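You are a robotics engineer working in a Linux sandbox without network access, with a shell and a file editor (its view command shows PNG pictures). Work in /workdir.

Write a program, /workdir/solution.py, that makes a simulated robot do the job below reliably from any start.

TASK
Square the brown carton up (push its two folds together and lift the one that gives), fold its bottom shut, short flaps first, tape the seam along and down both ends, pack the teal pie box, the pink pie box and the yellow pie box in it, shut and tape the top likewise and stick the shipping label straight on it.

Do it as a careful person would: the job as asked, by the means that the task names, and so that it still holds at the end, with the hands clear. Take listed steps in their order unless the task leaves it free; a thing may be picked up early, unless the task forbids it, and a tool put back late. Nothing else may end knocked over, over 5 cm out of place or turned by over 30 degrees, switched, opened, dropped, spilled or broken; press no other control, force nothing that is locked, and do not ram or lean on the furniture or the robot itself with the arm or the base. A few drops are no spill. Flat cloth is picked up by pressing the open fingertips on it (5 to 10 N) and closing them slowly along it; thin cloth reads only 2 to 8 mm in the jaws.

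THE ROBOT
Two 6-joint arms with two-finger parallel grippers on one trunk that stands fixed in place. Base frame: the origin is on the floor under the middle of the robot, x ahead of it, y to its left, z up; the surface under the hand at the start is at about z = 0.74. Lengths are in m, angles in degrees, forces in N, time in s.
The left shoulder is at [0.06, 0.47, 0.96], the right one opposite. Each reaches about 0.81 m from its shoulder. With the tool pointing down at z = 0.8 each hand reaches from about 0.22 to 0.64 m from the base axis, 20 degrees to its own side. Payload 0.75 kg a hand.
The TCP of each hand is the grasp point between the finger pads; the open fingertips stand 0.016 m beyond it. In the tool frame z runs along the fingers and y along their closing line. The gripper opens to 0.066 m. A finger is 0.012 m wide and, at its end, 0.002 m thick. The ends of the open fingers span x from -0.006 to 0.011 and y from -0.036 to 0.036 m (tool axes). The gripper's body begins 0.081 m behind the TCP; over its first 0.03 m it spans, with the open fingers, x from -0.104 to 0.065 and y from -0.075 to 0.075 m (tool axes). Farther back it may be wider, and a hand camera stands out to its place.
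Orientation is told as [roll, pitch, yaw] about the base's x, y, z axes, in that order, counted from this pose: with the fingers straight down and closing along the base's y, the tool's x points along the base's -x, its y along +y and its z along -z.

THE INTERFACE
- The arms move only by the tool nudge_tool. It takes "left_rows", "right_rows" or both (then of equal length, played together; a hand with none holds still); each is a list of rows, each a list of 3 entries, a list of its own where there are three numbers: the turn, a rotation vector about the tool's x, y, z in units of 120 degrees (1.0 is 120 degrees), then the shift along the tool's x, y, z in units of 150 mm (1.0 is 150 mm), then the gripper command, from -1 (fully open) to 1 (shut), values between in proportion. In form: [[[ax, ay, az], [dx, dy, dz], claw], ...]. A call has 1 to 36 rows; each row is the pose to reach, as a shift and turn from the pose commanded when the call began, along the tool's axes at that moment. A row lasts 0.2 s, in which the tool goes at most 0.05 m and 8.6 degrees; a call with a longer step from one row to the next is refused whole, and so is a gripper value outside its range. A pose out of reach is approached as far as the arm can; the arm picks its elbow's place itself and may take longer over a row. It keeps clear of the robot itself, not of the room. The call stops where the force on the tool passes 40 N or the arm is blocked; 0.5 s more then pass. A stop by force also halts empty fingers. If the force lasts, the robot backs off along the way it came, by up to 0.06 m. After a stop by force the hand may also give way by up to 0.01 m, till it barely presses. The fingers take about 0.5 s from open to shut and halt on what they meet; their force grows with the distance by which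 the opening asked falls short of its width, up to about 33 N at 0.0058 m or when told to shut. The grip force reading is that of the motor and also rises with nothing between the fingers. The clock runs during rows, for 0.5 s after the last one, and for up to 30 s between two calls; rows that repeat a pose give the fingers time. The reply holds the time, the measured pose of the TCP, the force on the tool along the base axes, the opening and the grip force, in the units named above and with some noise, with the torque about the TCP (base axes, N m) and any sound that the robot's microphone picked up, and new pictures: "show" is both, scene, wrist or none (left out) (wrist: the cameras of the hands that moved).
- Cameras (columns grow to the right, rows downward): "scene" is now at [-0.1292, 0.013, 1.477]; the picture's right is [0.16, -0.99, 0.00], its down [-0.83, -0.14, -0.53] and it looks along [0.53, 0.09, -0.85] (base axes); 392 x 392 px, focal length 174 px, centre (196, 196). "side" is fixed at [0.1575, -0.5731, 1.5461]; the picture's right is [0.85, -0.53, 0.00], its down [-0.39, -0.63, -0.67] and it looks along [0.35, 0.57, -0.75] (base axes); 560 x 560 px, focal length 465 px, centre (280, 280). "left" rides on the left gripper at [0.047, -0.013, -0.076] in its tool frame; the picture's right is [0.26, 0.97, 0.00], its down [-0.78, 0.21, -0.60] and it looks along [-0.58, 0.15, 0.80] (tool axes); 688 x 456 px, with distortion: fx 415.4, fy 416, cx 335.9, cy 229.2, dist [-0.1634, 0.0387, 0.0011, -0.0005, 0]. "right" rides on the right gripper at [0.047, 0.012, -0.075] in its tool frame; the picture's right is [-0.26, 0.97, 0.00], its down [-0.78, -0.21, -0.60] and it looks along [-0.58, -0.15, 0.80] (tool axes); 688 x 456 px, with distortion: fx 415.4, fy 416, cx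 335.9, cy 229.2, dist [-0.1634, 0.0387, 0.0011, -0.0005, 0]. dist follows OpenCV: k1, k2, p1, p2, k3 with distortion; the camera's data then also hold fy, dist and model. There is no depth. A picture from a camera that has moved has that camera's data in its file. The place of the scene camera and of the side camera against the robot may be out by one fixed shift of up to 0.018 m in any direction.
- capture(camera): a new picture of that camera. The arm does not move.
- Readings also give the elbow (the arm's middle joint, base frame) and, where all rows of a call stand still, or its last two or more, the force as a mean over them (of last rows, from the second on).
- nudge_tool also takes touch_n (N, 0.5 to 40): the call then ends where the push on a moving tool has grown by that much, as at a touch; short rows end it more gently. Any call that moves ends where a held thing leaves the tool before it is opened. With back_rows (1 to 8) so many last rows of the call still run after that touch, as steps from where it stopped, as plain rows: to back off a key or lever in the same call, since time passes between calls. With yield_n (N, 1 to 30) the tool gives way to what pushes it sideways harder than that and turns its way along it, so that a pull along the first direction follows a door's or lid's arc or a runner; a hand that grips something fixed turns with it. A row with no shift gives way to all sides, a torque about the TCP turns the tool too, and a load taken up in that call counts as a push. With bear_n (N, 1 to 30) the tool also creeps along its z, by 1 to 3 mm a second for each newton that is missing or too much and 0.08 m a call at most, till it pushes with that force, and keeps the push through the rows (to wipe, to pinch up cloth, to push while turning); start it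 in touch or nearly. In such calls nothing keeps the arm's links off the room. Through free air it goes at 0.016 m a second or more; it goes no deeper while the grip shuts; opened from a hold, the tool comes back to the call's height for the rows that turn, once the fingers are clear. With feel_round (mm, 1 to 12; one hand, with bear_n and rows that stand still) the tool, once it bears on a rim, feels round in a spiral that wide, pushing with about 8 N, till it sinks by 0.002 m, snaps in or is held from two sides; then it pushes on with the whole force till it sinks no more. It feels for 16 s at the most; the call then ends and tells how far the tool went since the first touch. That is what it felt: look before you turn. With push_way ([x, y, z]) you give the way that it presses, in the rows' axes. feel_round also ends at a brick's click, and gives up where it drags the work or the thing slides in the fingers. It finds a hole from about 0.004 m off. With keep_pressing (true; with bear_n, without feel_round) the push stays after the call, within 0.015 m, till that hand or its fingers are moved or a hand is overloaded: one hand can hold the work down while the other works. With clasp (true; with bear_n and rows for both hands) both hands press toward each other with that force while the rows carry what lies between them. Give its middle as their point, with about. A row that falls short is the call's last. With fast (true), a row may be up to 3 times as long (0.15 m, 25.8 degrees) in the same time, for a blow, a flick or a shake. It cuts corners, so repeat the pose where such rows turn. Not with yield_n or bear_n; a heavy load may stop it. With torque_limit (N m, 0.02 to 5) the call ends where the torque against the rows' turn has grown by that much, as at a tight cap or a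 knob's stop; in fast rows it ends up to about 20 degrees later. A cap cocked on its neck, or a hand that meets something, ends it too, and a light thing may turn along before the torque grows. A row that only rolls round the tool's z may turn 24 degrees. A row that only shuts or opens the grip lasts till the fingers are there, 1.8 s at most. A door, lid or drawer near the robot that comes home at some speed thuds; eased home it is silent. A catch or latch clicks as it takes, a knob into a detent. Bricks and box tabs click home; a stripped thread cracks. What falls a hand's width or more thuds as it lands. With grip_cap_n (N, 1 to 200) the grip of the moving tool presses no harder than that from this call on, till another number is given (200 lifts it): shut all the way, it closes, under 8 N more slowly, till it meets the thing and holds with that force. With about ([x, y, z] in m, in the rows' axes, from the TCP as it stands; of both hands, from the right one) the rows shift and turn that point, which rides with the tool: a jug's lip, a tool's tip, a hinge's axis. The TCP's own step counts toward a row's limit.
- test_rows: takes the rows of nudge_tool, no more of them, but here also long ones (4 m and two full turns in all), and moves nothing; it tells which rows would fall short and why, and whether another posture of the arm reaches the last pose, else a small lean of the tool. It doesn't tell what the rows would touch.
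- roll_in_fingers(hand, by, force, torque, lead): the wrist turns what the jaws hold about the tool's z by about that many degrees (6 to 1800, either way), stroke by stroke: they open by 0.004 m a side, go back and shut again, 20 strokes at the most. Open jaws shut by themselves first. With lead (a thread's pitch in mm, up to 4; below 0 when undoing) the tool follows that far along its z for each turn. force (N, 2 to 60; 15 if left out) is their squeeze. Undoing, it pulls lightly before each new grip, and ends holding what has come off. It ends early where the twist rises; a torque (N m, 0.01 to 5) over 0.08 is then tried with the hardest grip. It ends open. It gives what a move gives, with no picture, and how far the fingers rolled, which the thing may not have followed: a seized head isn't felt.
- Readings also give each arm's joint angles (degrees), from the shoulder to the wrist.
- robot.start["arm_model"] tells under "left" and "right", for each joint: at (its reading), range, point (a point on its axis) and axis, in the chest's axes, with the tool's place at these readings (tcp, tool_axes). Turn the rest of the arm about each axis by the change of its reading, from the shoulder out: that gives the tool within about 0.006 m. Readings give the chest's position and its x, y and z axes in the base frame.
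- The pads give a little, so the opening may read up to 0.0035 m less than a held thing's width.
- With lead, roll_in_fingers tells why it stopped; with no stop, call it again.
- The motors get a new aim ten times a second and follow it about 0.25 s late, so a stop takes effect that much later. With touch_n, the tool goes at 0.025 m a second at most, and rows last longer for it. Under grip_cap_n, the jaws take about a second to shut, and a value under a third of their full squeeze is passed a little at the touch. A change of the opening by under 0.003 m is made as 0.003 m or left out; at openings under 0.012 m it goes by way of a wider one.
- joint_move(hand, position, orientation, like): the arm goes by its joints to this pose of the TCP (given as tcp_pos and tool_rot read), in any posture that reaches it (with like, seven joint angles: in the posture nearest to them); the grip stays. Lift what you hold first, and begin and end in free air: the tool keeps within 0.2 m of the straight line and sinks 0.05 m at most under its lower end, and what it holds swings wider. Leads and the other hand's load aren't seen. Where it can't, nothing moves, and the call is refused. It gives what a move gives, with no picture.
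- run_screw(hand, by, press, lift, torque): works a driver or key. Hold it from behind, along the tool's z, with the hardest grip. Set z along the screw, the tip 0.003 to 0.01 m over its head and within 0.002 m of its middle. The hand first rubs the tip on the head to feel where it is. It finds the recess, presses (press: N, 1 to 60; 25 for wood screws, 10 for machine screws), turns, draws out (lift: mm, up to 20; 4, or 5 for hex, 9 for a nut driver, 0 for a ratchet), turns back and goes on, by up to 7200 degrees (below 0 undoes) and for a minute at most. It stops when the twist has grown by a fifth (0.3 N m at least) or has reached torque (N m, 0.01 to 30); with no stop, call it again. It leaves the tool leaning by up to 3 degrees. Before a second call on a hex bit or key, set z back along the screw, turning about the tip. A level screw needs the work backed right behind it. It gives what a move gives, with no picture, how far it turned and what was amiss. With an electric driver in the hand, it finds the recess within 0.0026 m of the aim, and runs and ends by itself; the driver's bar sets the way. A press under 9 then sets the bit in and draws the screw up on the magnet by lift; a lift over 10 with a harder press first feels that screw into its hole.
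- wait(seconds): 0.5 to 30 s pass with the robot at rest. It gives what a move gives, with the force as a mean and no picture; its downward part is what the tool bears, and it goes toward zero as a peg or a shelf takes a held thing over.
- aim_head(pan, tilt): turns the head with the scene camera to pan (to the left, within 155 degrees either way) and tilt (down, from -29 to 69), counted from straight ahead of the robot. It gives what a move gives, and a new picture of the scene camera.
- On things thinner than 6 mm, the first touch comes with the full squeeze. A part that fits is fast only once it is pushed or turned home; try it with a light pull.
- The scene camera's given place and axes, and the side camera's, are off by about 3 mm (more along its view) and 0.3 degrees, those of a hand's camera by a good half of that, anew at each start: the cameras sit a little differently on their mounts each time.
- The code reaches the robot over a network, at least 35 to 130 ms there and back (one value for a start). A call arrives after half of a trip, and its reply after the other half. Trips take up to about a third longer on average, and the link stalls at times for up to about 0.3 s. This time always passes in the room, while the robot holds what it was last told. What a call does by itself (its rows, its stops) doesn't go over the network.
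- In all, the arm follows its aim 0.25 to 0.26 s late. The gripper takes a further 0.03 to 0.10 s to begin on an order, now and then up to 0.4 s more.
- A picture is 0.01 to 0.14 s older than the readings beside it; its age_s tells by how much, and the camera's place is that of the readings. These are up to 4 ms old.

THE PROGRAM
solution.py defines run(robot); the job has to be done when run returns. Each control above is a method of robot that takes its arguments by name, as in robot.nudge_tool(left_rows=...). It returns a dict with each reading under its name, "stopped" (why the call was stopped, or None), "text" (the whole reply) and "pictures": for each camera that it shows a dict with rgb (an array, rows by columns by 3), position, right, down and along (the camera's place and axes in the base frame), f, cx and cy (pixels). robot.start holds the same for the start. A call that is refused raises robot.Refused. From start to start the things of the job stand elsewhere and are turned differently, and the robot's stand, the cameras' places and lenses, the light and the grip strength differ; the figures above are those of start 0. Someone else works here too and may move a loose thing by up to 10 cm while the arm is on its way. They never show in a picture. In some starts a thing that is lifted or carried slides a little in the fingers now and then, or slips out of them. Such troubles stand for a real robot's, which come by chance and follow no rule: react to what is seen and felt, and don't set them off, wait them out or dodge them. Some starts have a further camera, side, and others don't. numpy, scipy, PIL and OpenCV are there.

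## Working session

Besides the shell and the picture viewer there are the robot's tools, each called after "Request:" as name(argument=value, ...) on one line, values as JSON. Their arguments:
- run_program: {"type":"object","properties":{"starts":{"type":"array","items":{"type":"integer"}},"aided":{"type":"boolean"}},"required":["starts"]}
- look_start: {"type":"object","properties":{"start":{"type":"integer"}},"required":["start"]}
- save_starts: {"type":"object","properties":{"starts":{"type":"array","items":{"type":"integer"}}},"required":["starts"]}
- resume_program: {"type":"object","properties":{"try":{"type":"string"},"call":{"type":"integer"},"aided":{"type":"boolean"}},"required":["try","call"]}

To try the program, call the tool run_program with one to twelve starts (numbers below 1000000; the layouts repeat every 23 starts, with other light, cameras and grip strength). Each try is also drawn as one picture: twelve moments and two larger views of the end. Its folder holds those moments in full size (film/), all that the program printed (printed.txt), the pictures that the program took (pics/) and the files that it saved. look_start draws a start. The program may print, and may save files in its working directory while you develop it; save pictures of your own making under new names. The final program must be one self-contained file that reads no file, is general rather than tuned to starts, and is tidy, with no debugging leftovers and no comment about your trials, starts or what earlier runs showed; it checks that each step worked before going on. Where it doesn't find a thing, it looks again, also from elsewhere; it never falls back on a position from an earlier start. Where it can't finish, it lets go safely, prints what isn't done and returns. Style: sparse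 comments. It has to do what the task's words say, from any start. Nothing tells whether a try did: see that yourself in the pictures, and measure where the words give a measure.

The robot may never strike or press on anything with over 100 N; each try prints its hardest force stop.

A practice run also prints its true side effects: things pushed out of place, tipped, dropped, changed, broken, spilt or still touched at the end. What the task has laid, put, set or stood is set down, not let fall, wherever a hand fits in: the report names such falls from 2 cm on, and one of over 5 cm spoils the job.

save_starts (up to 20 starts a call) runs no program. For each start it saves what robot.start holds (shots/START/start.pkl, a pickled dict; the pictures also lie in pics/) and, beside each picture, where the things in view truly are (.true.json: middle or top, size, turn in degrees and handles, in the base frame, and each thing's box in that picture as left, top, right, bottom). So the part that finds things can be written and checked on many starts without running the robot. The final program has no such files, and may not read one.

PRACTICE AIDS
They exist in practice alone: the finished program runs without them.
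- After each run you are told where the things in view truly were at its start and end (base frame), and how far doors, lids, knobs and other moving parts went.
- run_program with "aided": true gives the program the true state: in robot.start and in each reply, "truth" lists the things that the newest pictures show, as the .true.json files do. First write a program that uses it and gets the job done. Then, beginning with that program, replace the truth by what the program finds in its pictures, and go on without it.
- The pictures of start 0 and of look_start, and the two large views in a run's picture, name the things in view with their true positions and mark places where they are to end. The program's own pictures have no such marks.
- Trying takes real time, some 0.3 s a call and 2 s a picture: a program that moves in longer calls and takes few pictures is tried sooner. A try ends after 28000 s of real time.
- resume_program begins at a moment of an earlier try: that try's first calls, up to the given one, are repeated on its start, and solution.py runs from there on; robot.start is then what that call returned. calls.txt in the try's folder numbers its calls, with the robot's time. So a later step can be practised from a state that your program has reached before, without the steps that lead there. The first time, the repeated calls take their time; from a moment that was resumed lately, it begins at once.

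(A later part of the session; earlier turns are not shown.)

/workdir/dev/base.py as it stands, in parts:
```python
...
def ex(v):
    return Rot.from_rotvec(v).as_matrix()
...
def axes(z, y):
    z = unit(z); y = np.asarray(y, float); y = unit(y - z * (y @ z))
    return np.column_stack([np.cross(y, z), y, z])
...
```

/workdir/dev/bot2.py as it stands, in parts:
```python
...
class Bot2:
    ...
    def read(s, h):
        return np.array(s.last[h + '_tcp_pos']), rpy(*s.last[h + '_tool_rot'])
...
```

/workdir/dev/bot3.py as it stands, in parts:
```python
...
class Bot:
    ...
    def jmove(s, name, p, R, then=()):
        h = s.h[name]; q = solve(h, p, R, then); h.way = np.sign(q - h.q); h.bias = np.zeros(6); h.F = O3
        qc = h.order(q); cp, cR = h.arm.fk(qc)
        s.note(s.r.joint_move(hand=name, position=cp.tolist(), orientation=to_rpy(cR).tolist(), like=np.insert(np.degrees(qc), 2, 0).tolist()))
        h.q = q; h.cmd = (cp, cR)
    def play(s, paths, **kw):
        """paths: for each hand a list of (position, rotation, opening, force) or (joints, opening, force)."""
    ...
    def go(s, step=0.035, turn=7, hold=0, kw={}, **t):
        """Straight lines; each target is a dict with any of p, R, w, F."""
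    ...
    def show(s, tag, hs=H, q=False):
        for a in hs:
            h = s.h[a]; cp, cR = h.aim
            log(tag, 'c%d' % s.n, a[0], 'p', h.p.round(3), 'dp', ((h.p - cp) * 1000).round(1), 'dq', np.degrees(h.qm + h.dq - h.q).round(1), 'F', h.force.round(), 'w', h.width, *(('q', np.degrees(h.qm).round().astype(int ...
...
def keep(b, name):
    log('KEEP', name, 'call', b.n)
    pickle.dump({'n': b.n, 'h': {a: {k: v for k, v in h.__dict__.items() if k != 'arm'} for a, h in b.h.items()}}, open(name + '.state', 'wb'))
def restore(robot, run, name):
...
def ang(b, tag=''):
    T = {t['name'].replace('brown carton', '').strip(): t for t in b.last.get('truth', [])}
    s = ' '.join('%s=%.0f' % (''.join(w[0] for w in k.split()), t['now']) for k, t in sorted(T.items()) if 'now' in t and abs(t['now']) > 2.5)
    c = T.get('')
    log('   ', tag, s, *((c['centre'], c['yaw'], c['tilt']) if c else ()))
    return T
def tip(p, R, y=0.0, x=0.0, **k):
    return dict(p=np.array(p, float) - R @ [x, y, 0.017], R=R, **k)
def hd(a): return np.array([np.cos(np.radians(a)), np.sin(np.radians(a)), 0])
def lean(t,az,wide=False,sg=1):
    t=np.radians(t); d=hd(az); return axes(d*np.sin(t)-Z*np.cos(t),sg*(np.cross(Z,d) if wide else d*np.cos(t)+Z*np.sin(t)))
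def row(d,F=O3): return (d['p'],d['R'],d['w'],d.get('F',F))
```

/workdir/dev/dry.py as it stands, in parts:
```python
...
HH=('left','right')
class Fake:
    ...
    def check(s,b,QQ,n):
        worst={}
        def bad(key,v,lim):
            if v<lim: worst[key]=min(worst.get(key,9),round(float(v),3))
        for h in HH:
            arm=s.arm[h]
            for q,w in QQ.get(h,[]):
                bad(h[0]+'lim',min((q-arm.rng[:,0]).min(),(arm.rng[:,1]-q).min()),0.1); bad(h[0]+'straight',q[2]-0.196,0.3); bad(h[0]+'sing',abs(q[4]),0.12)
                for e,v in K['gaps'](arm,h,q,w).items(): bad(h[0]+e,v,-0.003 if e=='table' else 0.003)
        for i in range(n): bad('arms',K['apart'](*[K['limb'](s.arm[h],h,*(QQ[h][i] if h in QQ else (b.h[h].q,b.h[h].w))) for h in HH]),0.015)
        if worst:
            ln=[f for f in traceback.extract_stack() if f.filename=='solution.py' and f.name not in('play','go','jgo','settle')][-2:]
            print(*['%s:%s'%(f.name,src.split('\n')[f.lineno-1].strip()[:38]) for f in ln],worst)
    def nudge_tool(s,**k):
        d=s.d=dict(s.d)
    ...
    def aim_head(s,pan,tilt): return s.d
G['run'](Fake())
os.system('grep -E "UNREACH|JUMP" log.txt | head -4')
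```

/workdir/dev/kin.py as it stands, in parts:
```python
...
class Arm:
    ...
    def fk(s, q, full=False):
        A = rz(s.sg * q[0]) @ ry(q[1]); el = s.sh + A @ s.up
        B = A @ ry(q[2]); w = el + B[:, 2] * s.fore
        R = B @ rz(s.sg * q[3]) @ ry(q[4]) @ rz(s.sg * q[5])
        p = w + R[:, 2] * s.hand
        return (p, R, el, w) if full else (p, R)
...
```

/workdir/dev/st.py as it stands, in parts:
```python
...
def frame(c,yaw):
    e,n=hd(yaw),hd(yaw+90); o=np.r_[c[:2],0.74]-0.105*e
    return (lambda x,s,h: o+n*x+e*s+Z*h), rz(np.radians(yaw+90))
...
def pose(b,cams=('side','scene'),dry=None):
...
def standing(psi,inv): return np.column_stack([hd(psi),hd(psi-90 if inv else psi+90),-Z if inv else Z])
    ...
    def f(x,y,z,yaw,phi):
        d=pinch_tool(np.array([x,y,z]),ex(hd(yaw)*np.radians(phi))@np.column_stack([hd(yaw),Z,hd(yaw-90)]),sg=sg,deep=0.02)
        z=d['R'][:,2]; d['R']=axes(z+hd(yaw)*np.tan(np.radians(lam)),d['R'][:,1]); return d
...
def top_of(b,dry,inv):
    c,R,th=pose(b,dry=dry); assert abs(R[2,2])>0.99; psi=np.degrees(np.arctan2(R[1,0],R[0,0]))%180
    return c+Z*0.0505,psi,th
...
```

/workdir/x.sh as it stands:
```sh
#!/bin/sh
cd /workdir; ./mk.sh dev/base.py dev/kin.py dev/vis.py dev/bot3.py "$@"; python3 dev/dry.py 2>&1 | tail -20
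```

```bash
cd /workdir
cat > dev/geo.py <<'E'
def corners(x, y, z): return np.array([[a, b, c] for a in x for b in y for c in z]) / 1000
def shell(x, y, z, d=9):
    g = [np.linspace(*v, max(2, int(abs(v[1] - v[0]) / d) + 1)) for v in (x, y, z)]; P = corners(*g) * 1000
    return P[sum((P[:, i] == v[0]) | (P[:, i] == v[1]) for i, v in enumerate((x, y, z))) > 0] / 1000
_C = {}
def parts(name, w=0.066):
    """Points on the outline of a gripper, in its tool frame."""
    h = round(w * 500); k = (name, h)
    if k not in _C:
        cam = (-33, 8) if name == 'left' else (-8, 33); zs = np.r_[17, 10, np.arange(2, -72, -9)]; f = lambda z, v: np.interp(-z, [-17, 14, 45, 72], v)
        F = np.concatenate([corners(np.linspace(f(z, [-4, -16, -28, -28]), f(z, [6, 17, 28, 28]), 3), [s * (h + f(z, v)) for s in (-1, 1) for v in ([2, 14, 27, 27], [0, 0, 6, 6])], [z]) for z in zs])
        _C[k] = dict(tip=F[F[:, 2] > -0.02], fing=F[F[:, 2] <= -0.02], rail=shell((-22, 22), (-76, 76), (-96, -72)), cam=shell((35, 58), cam, (-90, -68)), hous=shell((-120, -40), (-24, 24), (-135, -95)), wrist=shell((-35, 35), (-35, 35), (-230, -96), 14))
    return _C[k]
def hull(name, w=0.066): return np.concatenate(list(parts(name, w).values()))
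def box_gap(X, lo, hi):
    d = np.maximum(np.array(lo) - X, X - np.array(hi)); return np.linalg.norm(np.maximum(d, 0), axis=-1) + np.minimum(d.max(-1), 0)
ENV = dict(body=([-1, -1, 0], [0.18, 1, 0.84]), table=([0.2, -1, 0], [1, 1, 0.738]), pies=([0.25, 0.075, 0], [0.6, 0.4, 0.78]), feeder=([0.5, 0.04, 0], [0.78, 0.3, 0.815]), gun=([0.33, -0.6, 0], [0.68, -0.39, 0.8]), leaf=([0.72, -0.45, 0], [1, 0.05, 1.0]))
def limb(arm, name, q, w=0.066):
    p, R, el, wr = arm.fk(q, True); return p + hull(name, w) @ R.T, np.linspace(el, wr, 12)
def gaps(arm, name, q, w=0.066):
    G, F = limb(arm, name, q, w)
    return {k: min(box_gap(G, *v).min(), box_gap(F, *v).min() - 0.03) for k, v in ENV.items()}
from scipy.spatial import cKDTree
def apart(A, B):
    d = lambda U, V: cKDTree(U).query(V)[0].min()
    return min(d(A[0], B[0]) - 0.004, d(A[0], B[1]) - 0.035, d(A[1], B[0]) - 0.035, d(A[1], B[1]) - 0.07)
def plates(o, psi, ang):
    """Carton as oriented boxes; ang: left short, right short, far long, near long."""
    a = np.array([np.cos(np.radians(psi)), np.sin(np.radians(psi)), 0]); Z = np.array([0, 0, 1.]); bb = np.cross(a, Z); out = {}
    for k, n, t, half, wid, dz in (('L', a, ang[0], 0.105, 0.072, -0.004), ('R', -a, ang[1], 0.105, 0.072, -0.004), ('F', bb, ang[2], 0.075, 0.105, 0), ('N', -bb, ang[3], 0.075, 0.105, 0)):
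        h = o + n * half + Z * dz; u = np.cross(Z, n); out['wall' + k] = (h, np.column_stack([u, Z, n]), [-wid, -0.2, 0], [wid, 0, 0.0034])
        if t is not None:
            t = np.radians(t); out['flap' + k] = (h, np.column_stack([u, Z * np.cos(t) - n * np.sin(t), n * np.cos(t) + Z * np.sin(t)]), [-wid, 0, 0], [wid, 0.076, 0.0034])
    return out
E
python3 - <<'E'
s=open('dev/dry.py').read()
s=s.replace("        for i in range(n): bad('arms'","""        W=G.get('WORLD')
        for h in QQ if W else ():
            for i,(q,w) in enumerate(QQ[h]):
                p,R=s.arm[h].fk(q); pl=K['plates'](W[0],W[1],[np.linspace(*t,n)[i] if isinstance(t,tuple) else t for t in W[2]])
                for pn,P in K['parts'](h,w).items():
                    if pn=='tip': continue
                    for e,(o,A,lo,hi) in pl.items(): bad(h[0]+':'+pn+'/'+e,K['box_gap']((p+P@R.T-o)@A,lo,hi).min(),0.006)
        for i in range(n): bad('arms'""").replace("for h in HH]),0.015)","for h in HH]),0.02)")
s=s.replace("print(*['%s:%s'%(f.name,src.split('\\n')[f.lineno-1].strip()[:38]) for f in ln],worst)","print(ln[-1].name,'c%d'%b.n,src.split('\\n')[ln[-1].lineno-1].strip()[:30],'|',' '.join('%s %.0f'%(k,v*1000) for k,v in worst.items()))")
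s=s.replace("G['run'](Fake())","G['DRYSHOW']=1; G['run'](Fake())")
open('dev/dry.py','w').write(s)
E
sed -i 's/tail -20/tail -40/' x.sh
cat >> dev/st.py <<'E'
def world(o,psi,*ang): globals()['WORLD']=(o,psi,ang) if o is not None else None
def twist(o,psi,sg,th,lam=55,flip=1,w=0,back=0,F=0,s=0.085,r=0.055):
    """Pinch on the left end of the long flap at the sg side (+1: far), folded by th."""
    a=hd(psi); n=sg*hd(psi-90); t=np.radians(th); l=np.radians(lam); d=Z*np.cos(t)-n*np.sin(t); m=n*np.cos(t)+Z*np.sin(t)
    R=axes(-d*np.cos(l)-a*np.sin(l),flip*sg*m)
    return dict(p=o+n*0.075+a*s+d*r+m*0.0017-R[:,2]*back,R=R,w=w,F=-Z*F)
def lay(o,psi,h,ln=46.5,roll=20,s=0.055,off=0.01,F=0):
    R=ex(-hd(psi)*np.radians(roll))@lean(ln,psi,False,1)
    return tip(o+hd(psi)*s+hd(psi-90)*off+Z*h,R,x=0.006,w=0,F=-Z*F)
E
cat > dev/e25.py <<'E'
def run(robot):
    b = restore(robot,34,'set')
    o,psi,th=top_of(b,(np.array([0.3885,-0.1275,0.8665]),standing(147,True),87),True); world(o,psi,66,57,0,0)
    T=lambda t,**k: twist(o,psi,1,t,flip=FL,**k); d=T(0,w=0.03,back=0.06)
    b.jmove('left',d['p']+Z*0.02,d['R'],then=[T(t) for t in range(0,80,10)]); b.go(left=d); b.go(left=T(0,w=0.03)); b.go(left=T(0),hold=2); b.show('pinch',['left'],q=True)
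    b.go(right=dict(by=Z*0.03)); b.go(right=lay(o,psi,0.11)); b.go(right=lay(o,psi,0.05)); b.show('over',['right'],q=True)
    world(o,psi,(60,95),(57,95),0,0); b.go(right=lay(o,psi,-0.005,F=10),step=0.008,hold=1); b.show('lay'); pose(b,('side','scene'))
    world(o,psi,95,95,(0,45),0); b.play({'left':[row(T(t,F=2)) for t in range(5,46,5)]}); b.show('45',q=True); pose(b,('side','scene'))
    world(o,psi,88,88,45,0); b.go(right=lay(o,psi,0.02,off=0.005)); b.go(right=lay(o,psi,0.11,off=0.0)); pose(b)
    world(o,psi,88,88,(45,75),0); b.play({'left':[row(T(t,F=4)) for t in range(50,76,5)]}); b.show('75',q=True); pose(b)
    world(o,psi,88,88,(75,38),0); b.play({'left':[row(T(t)) for t in range(70,37,-8)]}); b.go(left=T(38,w=0.025),hold=1); world(o,psi,88,88,38,0); b.go(left=T(38,w=0.025,back=0.05)); pose(b); keep(b,'A')
FL=1
E
./x.sh dev/st.py dev/e25.py; grep ' q ' /tmp/dry/log.txt | sed 's/dp.*w 0/w/'; sed -i 's/^FL=1/FL=-1/' dev/e25.py; ./x.sh dev/st.py dev/e25.py; grep ' q ' /tmp/dry/log.txt | sed 's/dp.*w 0/w/'
```

```text
run c120 b.jmove('left',d['p']+Z*0.02,d | l:fing/flapF 1
run c124 world(o,psi,(60,95),(57,95),0, | r:rail/flapR -1 r:cam/flapN 3
run c125 world(o,psi,95,95,(0,45),0); b | l:fing/flapF 1
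run c126 world(o,psi,88,88,45,0); b.go( | r:fing/flapF -2 r:rail/flapR -1 r:rail/flapF 0 r:cam/flapN 2
run c128 world(o,psi,88,88,(45,75),0);  | l:fing/flapF 1 l:fing/wallL 6 l:fing/flapL 2
run c129 world(o,psi,88,88,(75,38),0);  | l:fing/flapF 1
pinch c121 l p [ 0.359 -0.017  0.972] w.0661 q [ 68  21  96 -65  29  82]
over c124 r p [ 0.359 -0.095  0.98 ] w.0661 q [ 32  26  82  51  83 -42]
45 c126 l p [ 0.338 -0.05   0.957] w.0661 q [ 79  38  75 -73  64  54]
45 c126 r p [ 0.359 -0.095  0.925] w.0661 q [ 32  30  87  52  77 -49]
75 c129 l p [ 0.329 -0.062  0.933] w.0661 q [ 83  52  65 -85  79  37]
75 c129 r p [ 0.354 -0.103  1.04 ] w.0661 q [ 32  21  78  51  89 -35]
run c120 b.jmove('left',d['p']+Z*0.02,d | l:fing/flapF 1
run c124 world(o,psi,(60,95),(57,95),0, | r:rail/flapR -1 r:cam/flapN 3
run c125 world(o,psi,95,95,(0,45),0); b | l:fing/flapF 0
run c126 world(o,psi,88,88,45,0); b.go( | r:fing/flapF -2 r:rail/flapR -1 r:rail/flapF 0 r:cam/flapN 2
run c128 world(o,psi,88,88,(45,75),0);  | l:fing/flapF 0 l:fing/wallL 5 l:fing/flapL 2
run c129 world(o,psi,88,88,(75,38),0);  | l:fing/flapF 0
pinch c121 l p [ 0.359 -0.017  0.972] w.0661 q [ 68  21  96 -65  29 -98]
over c124 r p [ 0.359 -0.095  0.98 ] w.0661 q [ 32  26  82  51  83 -42]
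45 c126 l p [ 0.338 -0.05   0.957] w.0661 q [  79   38   75  -73   64 -126]
45 c126 r p [ 0.359 -0.095  0.925] w.0661 q [ 32  30  87  52  77 -49]
75 c129 l p [ 0.329 -0.062  0.933] w.0661 q [  83   52   65  -85   79 -143]
75 c129 r p [ 0.354 -0.103  1.04 ] w.0661 q [ 32  21  78  51  89 -35]
```

```bash
cd /workdir; ls; wc -l dev/*.py
```

```text
__pycache__
dev
lg.sh
mk.sh
pic.sh
pics
runs
shots
solution.py
start0
x.sh
   24 dev/base.py
   19 dev/body.py
  116 dev/bot2.py
  162 dev/bot3.py
   48 dev/cal1.py
   71 dev/cal2.py
   47 dev/dry.py
   12 dev/e1.py
   13 dev/e10.py
   14 dev/e11.py
   19 dev/e12.py
   24 dev/e13.py
   28 dev/e14.py
   27 dev/e15.py
    4 dev/e16.py
   17 dev/e17.py
   25 dev/e18.py
   13 dev/e19.py
   13 dev/e2.py
    5 dev/e20.py
   16 dev/e21.py
   16 dev/e22.py
   14 dev/e23.py
   22 dev/e24.py
   12 dev/e25.py
   15 dev/e3.py
   21 dev/e4.py
   18 dev/e5.py
   20 dev/e6.py
   14 dev/e7.py
   21 dev/e8.py
   12 dev/e9.py
   34 dev/geo.py
   13 dev/gun.py
   13 dev/id4.py
   19 dev/ident.py
   19 dev/ident2.py
   12 dev/ident3.py
   35 dev/kin.py
   15 dev/lay.py
   16 dev/mont.py
   19 dev/ortho.py
   30 dev/plan1.py
   15 dev/plan2.py
   26 dev/plan3.py
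  123 dev/st.py
   27 dev/vis.py
 1318 total
```

```bash
cd /workdir; cat dev/base.py dev/kin.py dev/bot3.py
```

```text
import numpy as np, cv2, json, time, pickle
from scipy.spatial.transform import Rotation as Rot
np.set_printoptions(precision=4, suppress=True, linewidth=200)
R0 = np.diag([-1.0, 1.0, -1.0])
def rpy(r, p, y):
    return Rot.from_euler('xyz', [r, p, y], degrees=True).as_matrix() @ R0
def to_rpy(R):
    return Rot.from_matrix(R @ R0).as_euler('xyz', degrees=True)
def rv(R):
    return Rot.from_matrix(R).as_rotvec()
def ex(v):
    return Rot.from_rotvec(v).as_matrix()
def unit(v):
    v = np.asarray(v, float); return v / np.linalg.norm(v)
def axes(z, y):
    z = unit(z); y = np.asarray(y, float); y = unit(y - z * (y @ z))
    return np.column_stack([np.cross(y, z), y, z])
H = ('left', 'right')
def cam_pose(h, at, dirn, dist, up):
    c = np.array([0.047, -0.013 if h == 'left' else 0.012, -0.076]); sg = 1 if h == 'left' else -1
    al = unit([-0.58, 0.15 * sg, 0.80]); ri = unit([0.26 * sg, 0.97, 0]); ri = unit(ri - al * (ri @ al)); dn = np.cross(al, ri)
    a = unit(dirn); d = -np.array(up, float); d = unit(d - a * (d @ a)); r = np.cross(d, a)
    R = np.column_stack([r, d, a]) @ np.column_stack([ri, dn, al]).T
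    return np.array(at) - a * dist - R @ c, R
def rz(t): c, s = np.cos(t), np.sin(t); return np.array([[c, -s, 0], [s, c, 0], [0, 0, 1]])
def ry(t): c, s = np.cos(t), np.sin(t); return np.array([[c, 0, s], [0, 1, 0], [-s, 0, c]])
def rx(t): c, s = np.cos(t), np.sin(t); return np.array([[1, 0, 0], [0, c, -s], [0, s, c]])
def q6(q): return np.radians(np.array(q)[[0, 1, 3, 4, 5, 6]])
def wrap(a): return (a + np.pi) % (2 * np.pi) - np.pi
class Arm:
    def __init__(s, m, chest=(0, 0, 0.96)):
        s.rng = q6(m['range']); s.sg = np.sign(m['axis'][0][2]); s.sh = np.array(m['point'][1]) + chest
        s.up = np.array([0.05955, 0, 0.3]); s.fore = 0.3; s.hand = 0.1998
    def fk(s, q, full=False):
        A = rz(s.sg * q[0]) @ ry(q[1]); el = s.sh + A @ s.up
        B = A @ ry(q[2]); w = el + B[:, 2] * s.fore
        R = B @ rz(s.sg * q[3]) @ ry(q[4]) @ rz(s.sg * q[5])
        p = w + R[:, 2] * s.hand
        return (p, R, el, w) if full else (p, R)
    def joints(s, q):
        _, R, el, w = s.fk(q, True); A = rz(s.sg * q[0]); C = A @ ry(q[1] + q[2]) @ rz(s.sg * q[3])
        return np.array([s.sg * A[:, 2], A[:, 1], A[:, 1], s.sg * C[:, 2], C[:, 1], s.sg * R[:, 2]]), np.array([s.sh, s.sh, el, w, w, w])
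    def ik(s, p, R, near):
        """Returns the joints and the margin to the nearest limit (rad; below 0 when out of reach)."""
        d = p - R[:, 2] * s.hand - s.sh; r = np.hypot(d[0], d[1]); L = np.hypot(r, d[2])
        a = np.linalg.norm(s.up); bend = np.arctan2(s.up[0], s.up[2])
        c = (L * L - a * a - s.fore ** 2) / (2 * a * s.fore); e = np.arccos(np.clip(c, -1, 1))
        az = np.arctan2(d[1], d[0])
        q2 = np.arctan2(r, d[2]) - np.arctan2(s.fore * np.sin(e), a + s.fore * np.cos(e)) - bend; q3 = e + bend
        W = (rz(az) @ ry(q2 + q3)).T @ R
        q5 = np.arccos(np.clip(W[2, 2], -1, 1)); best = None
        for f in (1, -1):
            q4 = np.arctan2(f * W[1, 2], f * W[0, 2]); V = (rz(q4) @ ry(f * q5)).T @ W
            q = np.array([s.sg * az, q2, q3, s.sg * q4, f * q5, s.sg * np.arctan2(V[1, 0], V[0, 0])])
            q[[3, 5]] = near[[3, 5]] + wrap(q[[3, 5]] - near[[3, 5]])
            k = np.abs(q - near)[3:].sum()
            if best is None or k < best[0]: best = (k, q)
        q = best[1]
        return q, min((q - s.rng[:, 0]).min(), (s.rng[:, 1] - q).min(), e if c < 1 else (1 - c) * 5)
DRY = globals().get('DRY', False)
LOG = open('log.txt', 'w')
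def log(*a):
    print(*a, file=LOG, flush=True)
DQ = {'left': [-0.39, -0.03, -0.22, -0.22, 1.79, 1.26], 'right': [0.57, 0.32, -0.4, -1.32, 0.01, -2.37]}
CM = {'left': [-2.7, 1.4, 0.3], 'right': [-1.8, -0.2, 0]}
STIFF = np.array([50, 143, 166, 30, 37, 20.0])
DEAD = np.radians([0.16, 0.33, 0.27, 0.13, 0.14, 0.12])
Z = np.array([0, 0, 1.0])
O3 = np.zeros(3)
def op(w): return float(np.clip(1 - 2 * w / 0.066, -1, 1))
class Hand:
    def __init__(s, name, start):
        s.name = name; s.arm = Arm(start['arm_model'][name])
        s.dq = np.radians(DQ[name]); s.mount = np.array(CM[name]) / 1000
        s.note(start); s.q = s.qm + s.dq; s.cmd = s.raw
        s.way = np.zeros(6); s.bias = np.zeros(6); s.w = 0.066; s.F = O3; s.load = 0.0; s.load_at = O3
    def note(s, r):
        n = s.name; s.raw = np.array(r[n + '_tcp_pos']), rpy(*r[n + '_tool_rot'])
        s.qm = s.arm.ik(*s.raw, q6(r[n + '_joint angles']))[0] if abs(r[n + '_joint angles'][5]) > 15 else q6(r[n + '_joint angles'])
        s.p, s.R = s.arm.fk(s.qm + s.dq); s.width = r[n + '_width']; s.force = np.array(r[n + '_wrist_force']); s.grip = r[n + '_grasp_force']
    @property
    def aim(s): return s.arm.fk(s.q)
    def give(s, q, F):
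        p, R, el, w = s.arm.fk(q, True); ax, at = s.arm.joints(q)
        def tq(pt, f, n): return np.where(np.arange(6) < n, (np.cross(pt - at, f) * ax).sum(1), 0)
        g = 0.42 * 9.81 * Z
        t = tq(s.arm.sh + 0.88 * (el - s.arm.sh), 0.79 * g, 2) + tq(el + 0.62 * (w - el), 0.74 * g, 3) + tq(w + 0.45 * (p - w), 0.54 * g, 6)
        return (t + tq(p, F, 6) + tq(p + R @ s.load_at, s.load * Z, 6)) / STIFF
    def order(s, q):
        g = s.give(q, s.F); return q - s.dq + g + 0.95 * (DEAD + 0.42 * abs(g)) * s.way + s.bias
class Bot:
    n = 0
    def __init__(s, robot, state=None):
        s.r = robot; s.last = robot.start
        if state: s.__dict__.update(state)
        else: s.h = {h: Hand(h, robot.start) for h in H}
        globals()['BOT'] = s
        s.L, s.R = s.h['left'], s.h['right']; s.note(robot.start); s.n -= 1
    def note(s, r):
        s.last = r; s.n += 1
        for h in s.h.values(): h.note(r)
        return r
    def jmove(s, name, p, R, then=()):
        h = s.h[name]; q = solve(h, p, R, then); h.way = np.sign(q - h.q); h.bias = np.zeros(6); h.F = O3
        qc = h.order(q); cp, cR = h.arm.fk(qc)
        s.note(s.r.joint_move(hand=name, position=cp.tolist(), orientation=to_rpy(cR).tolist(), like=np.insert(np.degrees(qc), 2, 0).tolist()))
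        h.q = q; h.cmd = (cp, cR)
    def play(s, paths, **kw):
        """paths: for each hand a list of (position, rotation, opening, force) or (joints, opening, force)."""
        n = max(len(p) for p in paths.values()); Q = {}; QQ = {a: [] for a in paths}
        for name, path in paths.items():
            h = s.h[name]; Q[name] = [np.r_[h.arm.ik(*h.cmd, h.q)[0], h.w]]
            for it in path + path[-1:] * (n - len(path)):
                if len(it) == 4:
                    q, m = h.arm.ik(it[0], it[1], h.q)
                    if m < -0.3 and not DRY: raise RuntimeError(('UNREACH', name, it[0], m))
                    if m < 0 and not DRY: log('UNREACH', name, it[0].round(3), to_rpy(it[1]).round(), round(m, 3), np.degrees(q).round())
                else: q = it[0]
                h.way = np.clip(h.way + (q - h.q) / 0.002, -1, 1); h.q, h.w, h.F = q, it[-2], np.array(it[-1], float)
                QQ[name].append((q, h.w)); Q[name].append(np.r_[h.order(q), h.w])
        rows = []
        if DRY: s.r.check(s, QQ, n)
        for i in range(n):
            k = 1
            while True:
                P = {a: [(*s.h[a].arm.fk(v[:6]), Q[a][i + 1][6]) for v in np.linspace(Q[a][i], Q[a][i + 1], k + 1)] for a in Q}
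                if all(np.linalg.norm(u[0] - v[0]) < 0.048 and np.linalg.norm(rv(u[1].T @ v[1])) < 0.145 for p in P.values() for u, v in zip(p, p[1:])) and all(abs(Q[a][i + 1] - Q[a][i]).max() < 0.25 * k for a in Q): break
                k += 1
            if k > 3: log('JUMP', i, k, [np.degrees(Q[a][i + 1][:6]).round() for a in Q])
            rows += [{a: P[a][j] for a in Q} for j in range(1, k + 1)]
        for i in range(0, len(rows), 36):
            part = rows[i:i + 36]; args = {}
            for a in Q:
                cp, cR = s.h[a].cmd
                args[a + '_rows'] = [[(np.degrees(rv(cR.T @ r[a][1])) / 120).tolist(), (cR.T @ (r[a][0] - cp) / 0.15).tolist(), op(r[a][2])] for r in part]
                s.h[a].cmd = part[-1][a][:2]
            r = s.note(s.r.nudge_tool(**args, **kw))
            extra = [l for l in r['text'].split('\n') if l and not l.startswith(('left', 'right', 'chest', 'head', 't:', 'pictures'))]
            if extra: log('TEXT', extra)
            if r['stopped']:
                log('STOP', r['stopped'])
                for a in Q:
                    h = s.h[a]; h.q = h.qm + h.dq; h.cmd = h.arm.fk(h.qm + h.give(h.q, O3)); h.way = h.way * 0; h.bias = h.bias * 0
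                return False
        return True
    def go(s, step=0.035, turn=7, hold=0, kw={}, **t):
        """Straight lines; each target is a dict with any of p, R, w, F."""
        n = 1; T = {}
        for a, v in t.items():
            h = s.h[a]; cp, cR = h.aim
            p = np.array(v.get('p', cp), float) + v.get('by', O3); R = v.get('R', cR)
            T[a] = (cp, cR, p, rv(cR.T @ R), v.get('w', h.w), h.F, np.array(v.get('F', h.F), float))
            n = max(n, int(np.ceil(np.linalg.norm(p - cp) / step)), int(np.ceil(np.degrees(np.linalg.norm(T[a][3])) / turn)), int(np.ceil(np.linalg.norm(T[a][6] - h.F) / 2)))
        ks = list(np.arange(1, n + 1) / n) + [1] * hold
        return s.play({a: [(cp + (p - cp) * k, cR @ ex(w * k), c, f0 + (f1 - f0) * k) for k in ks] for a, (cp, cR, p, w, c, f0, f1) in T.items()}, **kw)
    def jgo(s, **t):
        Q = {a: solve(s.h[a], v['p'], v['R'], v.get('then', ())) for a, v in t.items()}
        n = max(int(np.ceil(abs(Q[a] - s.h[a].q).max() / 0.1)) for a in t) + 1
        return s.play({a: [(q, v.get('w', s.h[a].w), O3) for q in np.linspace(s.h[a].q, Q[a], n + 1)[1:]] for a, v in t.items()})
    def settle(s, *names, tol=0.0015, tries=3):
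        for _ in range(tries):
            todo = [a for a in names if np.linalg.norm(s.h[a].p - s.h[a].aim[0]) > tol]
            if not todo: break
            for a in todo:
                h = s.h[a]; e = h.q - h.dq - h.qm; big = abs(e) > 0.0015
                h.bias = h.bias + e * big * (h.way * np.sign(e) > 0.9); h.way = np.where(big, np.sign(e), h.way)
            s.play({a: [(s.h[a].q, s.h[a].w, s.h[a].F)] * 2 for a in todo})
    def wait(s, t): s.note(s.r.wait(seconds=t))
    def cap(s, cam, tag=None):
        r = s.last = s.r.capture(camera=cam); s.n += 1; c = Cam(r['pictures'][cam])
        if cam in H:
            h = s.h[cam]; D = h.R @ h.raw[1].T; c.p = h.p + D @ (c.p - h.raw[0]) + h.R @ h.mount; c.R = D @ c.R
        if tag:
            pickle.dump((c.__dict__, r.get('truth'), {a: (h.p, h.R) for a, h in s.h.items()}), open('%s.pkl' % tag, 'wb'))
        return c
    def show(s, tag, hs=H, q=False):
        for a in hs:
            h = s.h[a]; cp, cR = h.aim
            log(tag, 'c%d' % s.n, a[0], 'p', h.p.round(3), 'dp', ((h.p - cp) * 1000).round(1), 'dq', np.degrees(h.qm + h.dq - h.q).round(1), 'F', h.force.round(), 'w', h.width, *(('q', np.degrees(h.qm).round().astype(int)) if q else ()))
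    def truth(s, *keys):
        for t in s.last.get('truth', []):
            if any(k in t['name'] for k in keys):
                log('  T', t['name'].replace('brown carton', 'C'), *[t[k] for k in ('centre', 'top', 'now') if k in t], *['%s %s' % (k, t[k]) for k in ('yaw', 'tilt') if k in t])
def solve(h, p, R, then=()):
    """The posture with most room to the limits that is near the present one."""
    best = None
    for n4 in (-1.5, 0, 1.5):
        for n5 in (-1, 1):
            for n6 in (-2, 0, 2):
                q, m = h.arm.ik(np.array(p, float), R, np.array([0, 0, 0, n4, n5, n6]))
                u = q; room = lambda u: min((u - h.arm.rng[:, 0])[3:].min(), (h.arm.rng[:, 1] - u)[3:].min()); r = room(q)
                for d in then: u = h.arm.ik(d['p'], d['R'], u)[0]; r = min(r, room(u))
                k = np.abs(q - h.q).sum() + 30 * max(0, 0.4 - r) + 2 * max(0, abs(q[3]) - 1.6)
                if best is None or k < best[0]: best = (k, q, m)
    if best[2] < 0: log('UNREACH', h.name, p, to_rpy(R).round(), best[2])
    return best[1]
def keep(b, name):
    log('KEEP', name, 'call', b.n)
    pickle.dump({'n': b.n, 'h': {a: {k: v for k, v in h.__dict__.items() if k != 'arm'} for a, h in b.h.items()}}, open(name + '.state', 'wb'))
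def restore(robot, run, name):
    import glob
    st = pickle.load(open(glob.glob('/workdir/runs/%03d_*/%s.state' % (run, name))[0], 'rb')); am = pickle.load(open('/workdir/shots/22/start.pkl', 'rb'))['arm_model']
    for a, d in st['h'].items():
        h = st['h'][a] = Hand.__new__(Hand); h.__dict__.update(d); h.arm = Arm(am[a])
    if DRY:
        for a, h in st['h'].items():
            qc = h.order(h.q); robot.joint_move(a, h.cmd[0].tolist(), to_rpy(h.cmd[1]).tolist(), np.insert(np.degrees(qc), 2, 0).tolist())
        robot.start = robot.d
    return Bot(robot, st)
def ang(b, tag=''):
    T = {t['name'].replace('brown carton', '').strip(): t for t in b.last.get('truth', [])}
    s = ' '.join('%s=%.0f' % (''.join(w[0] for w in k.split()), t['now']) for k, t in sorted(T.items()) if 'now' in t and abs(t['now']) > 2.5)
    c = T.get('')
    log('   ', tag, s, *((c['centre'], c['yaw'], c['tilt']) if c else ()))
    return T
def tip(p, R, y=0.0, x=0.0, **k):
    return dict(p=np.array(p, float) - R @ [x, y, 0.017], R=R, **k)
def hd(a): return np.array([np.cos(np.radians(a)), np.sin(np.radians(a)), 0])
def lean(t,az,wide=False,sg=1):
    t=np.radians(t); d=hd(az); return axes(d*np.sin(t)-Z*np.cos(t),sg*(np.cross(Z,d) if wide else d*np.cos(t)+Z*np.sin(t)))
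def row(d,F=O3): return (d['p'],d['R'],d['w'],d.get('F',F))
```

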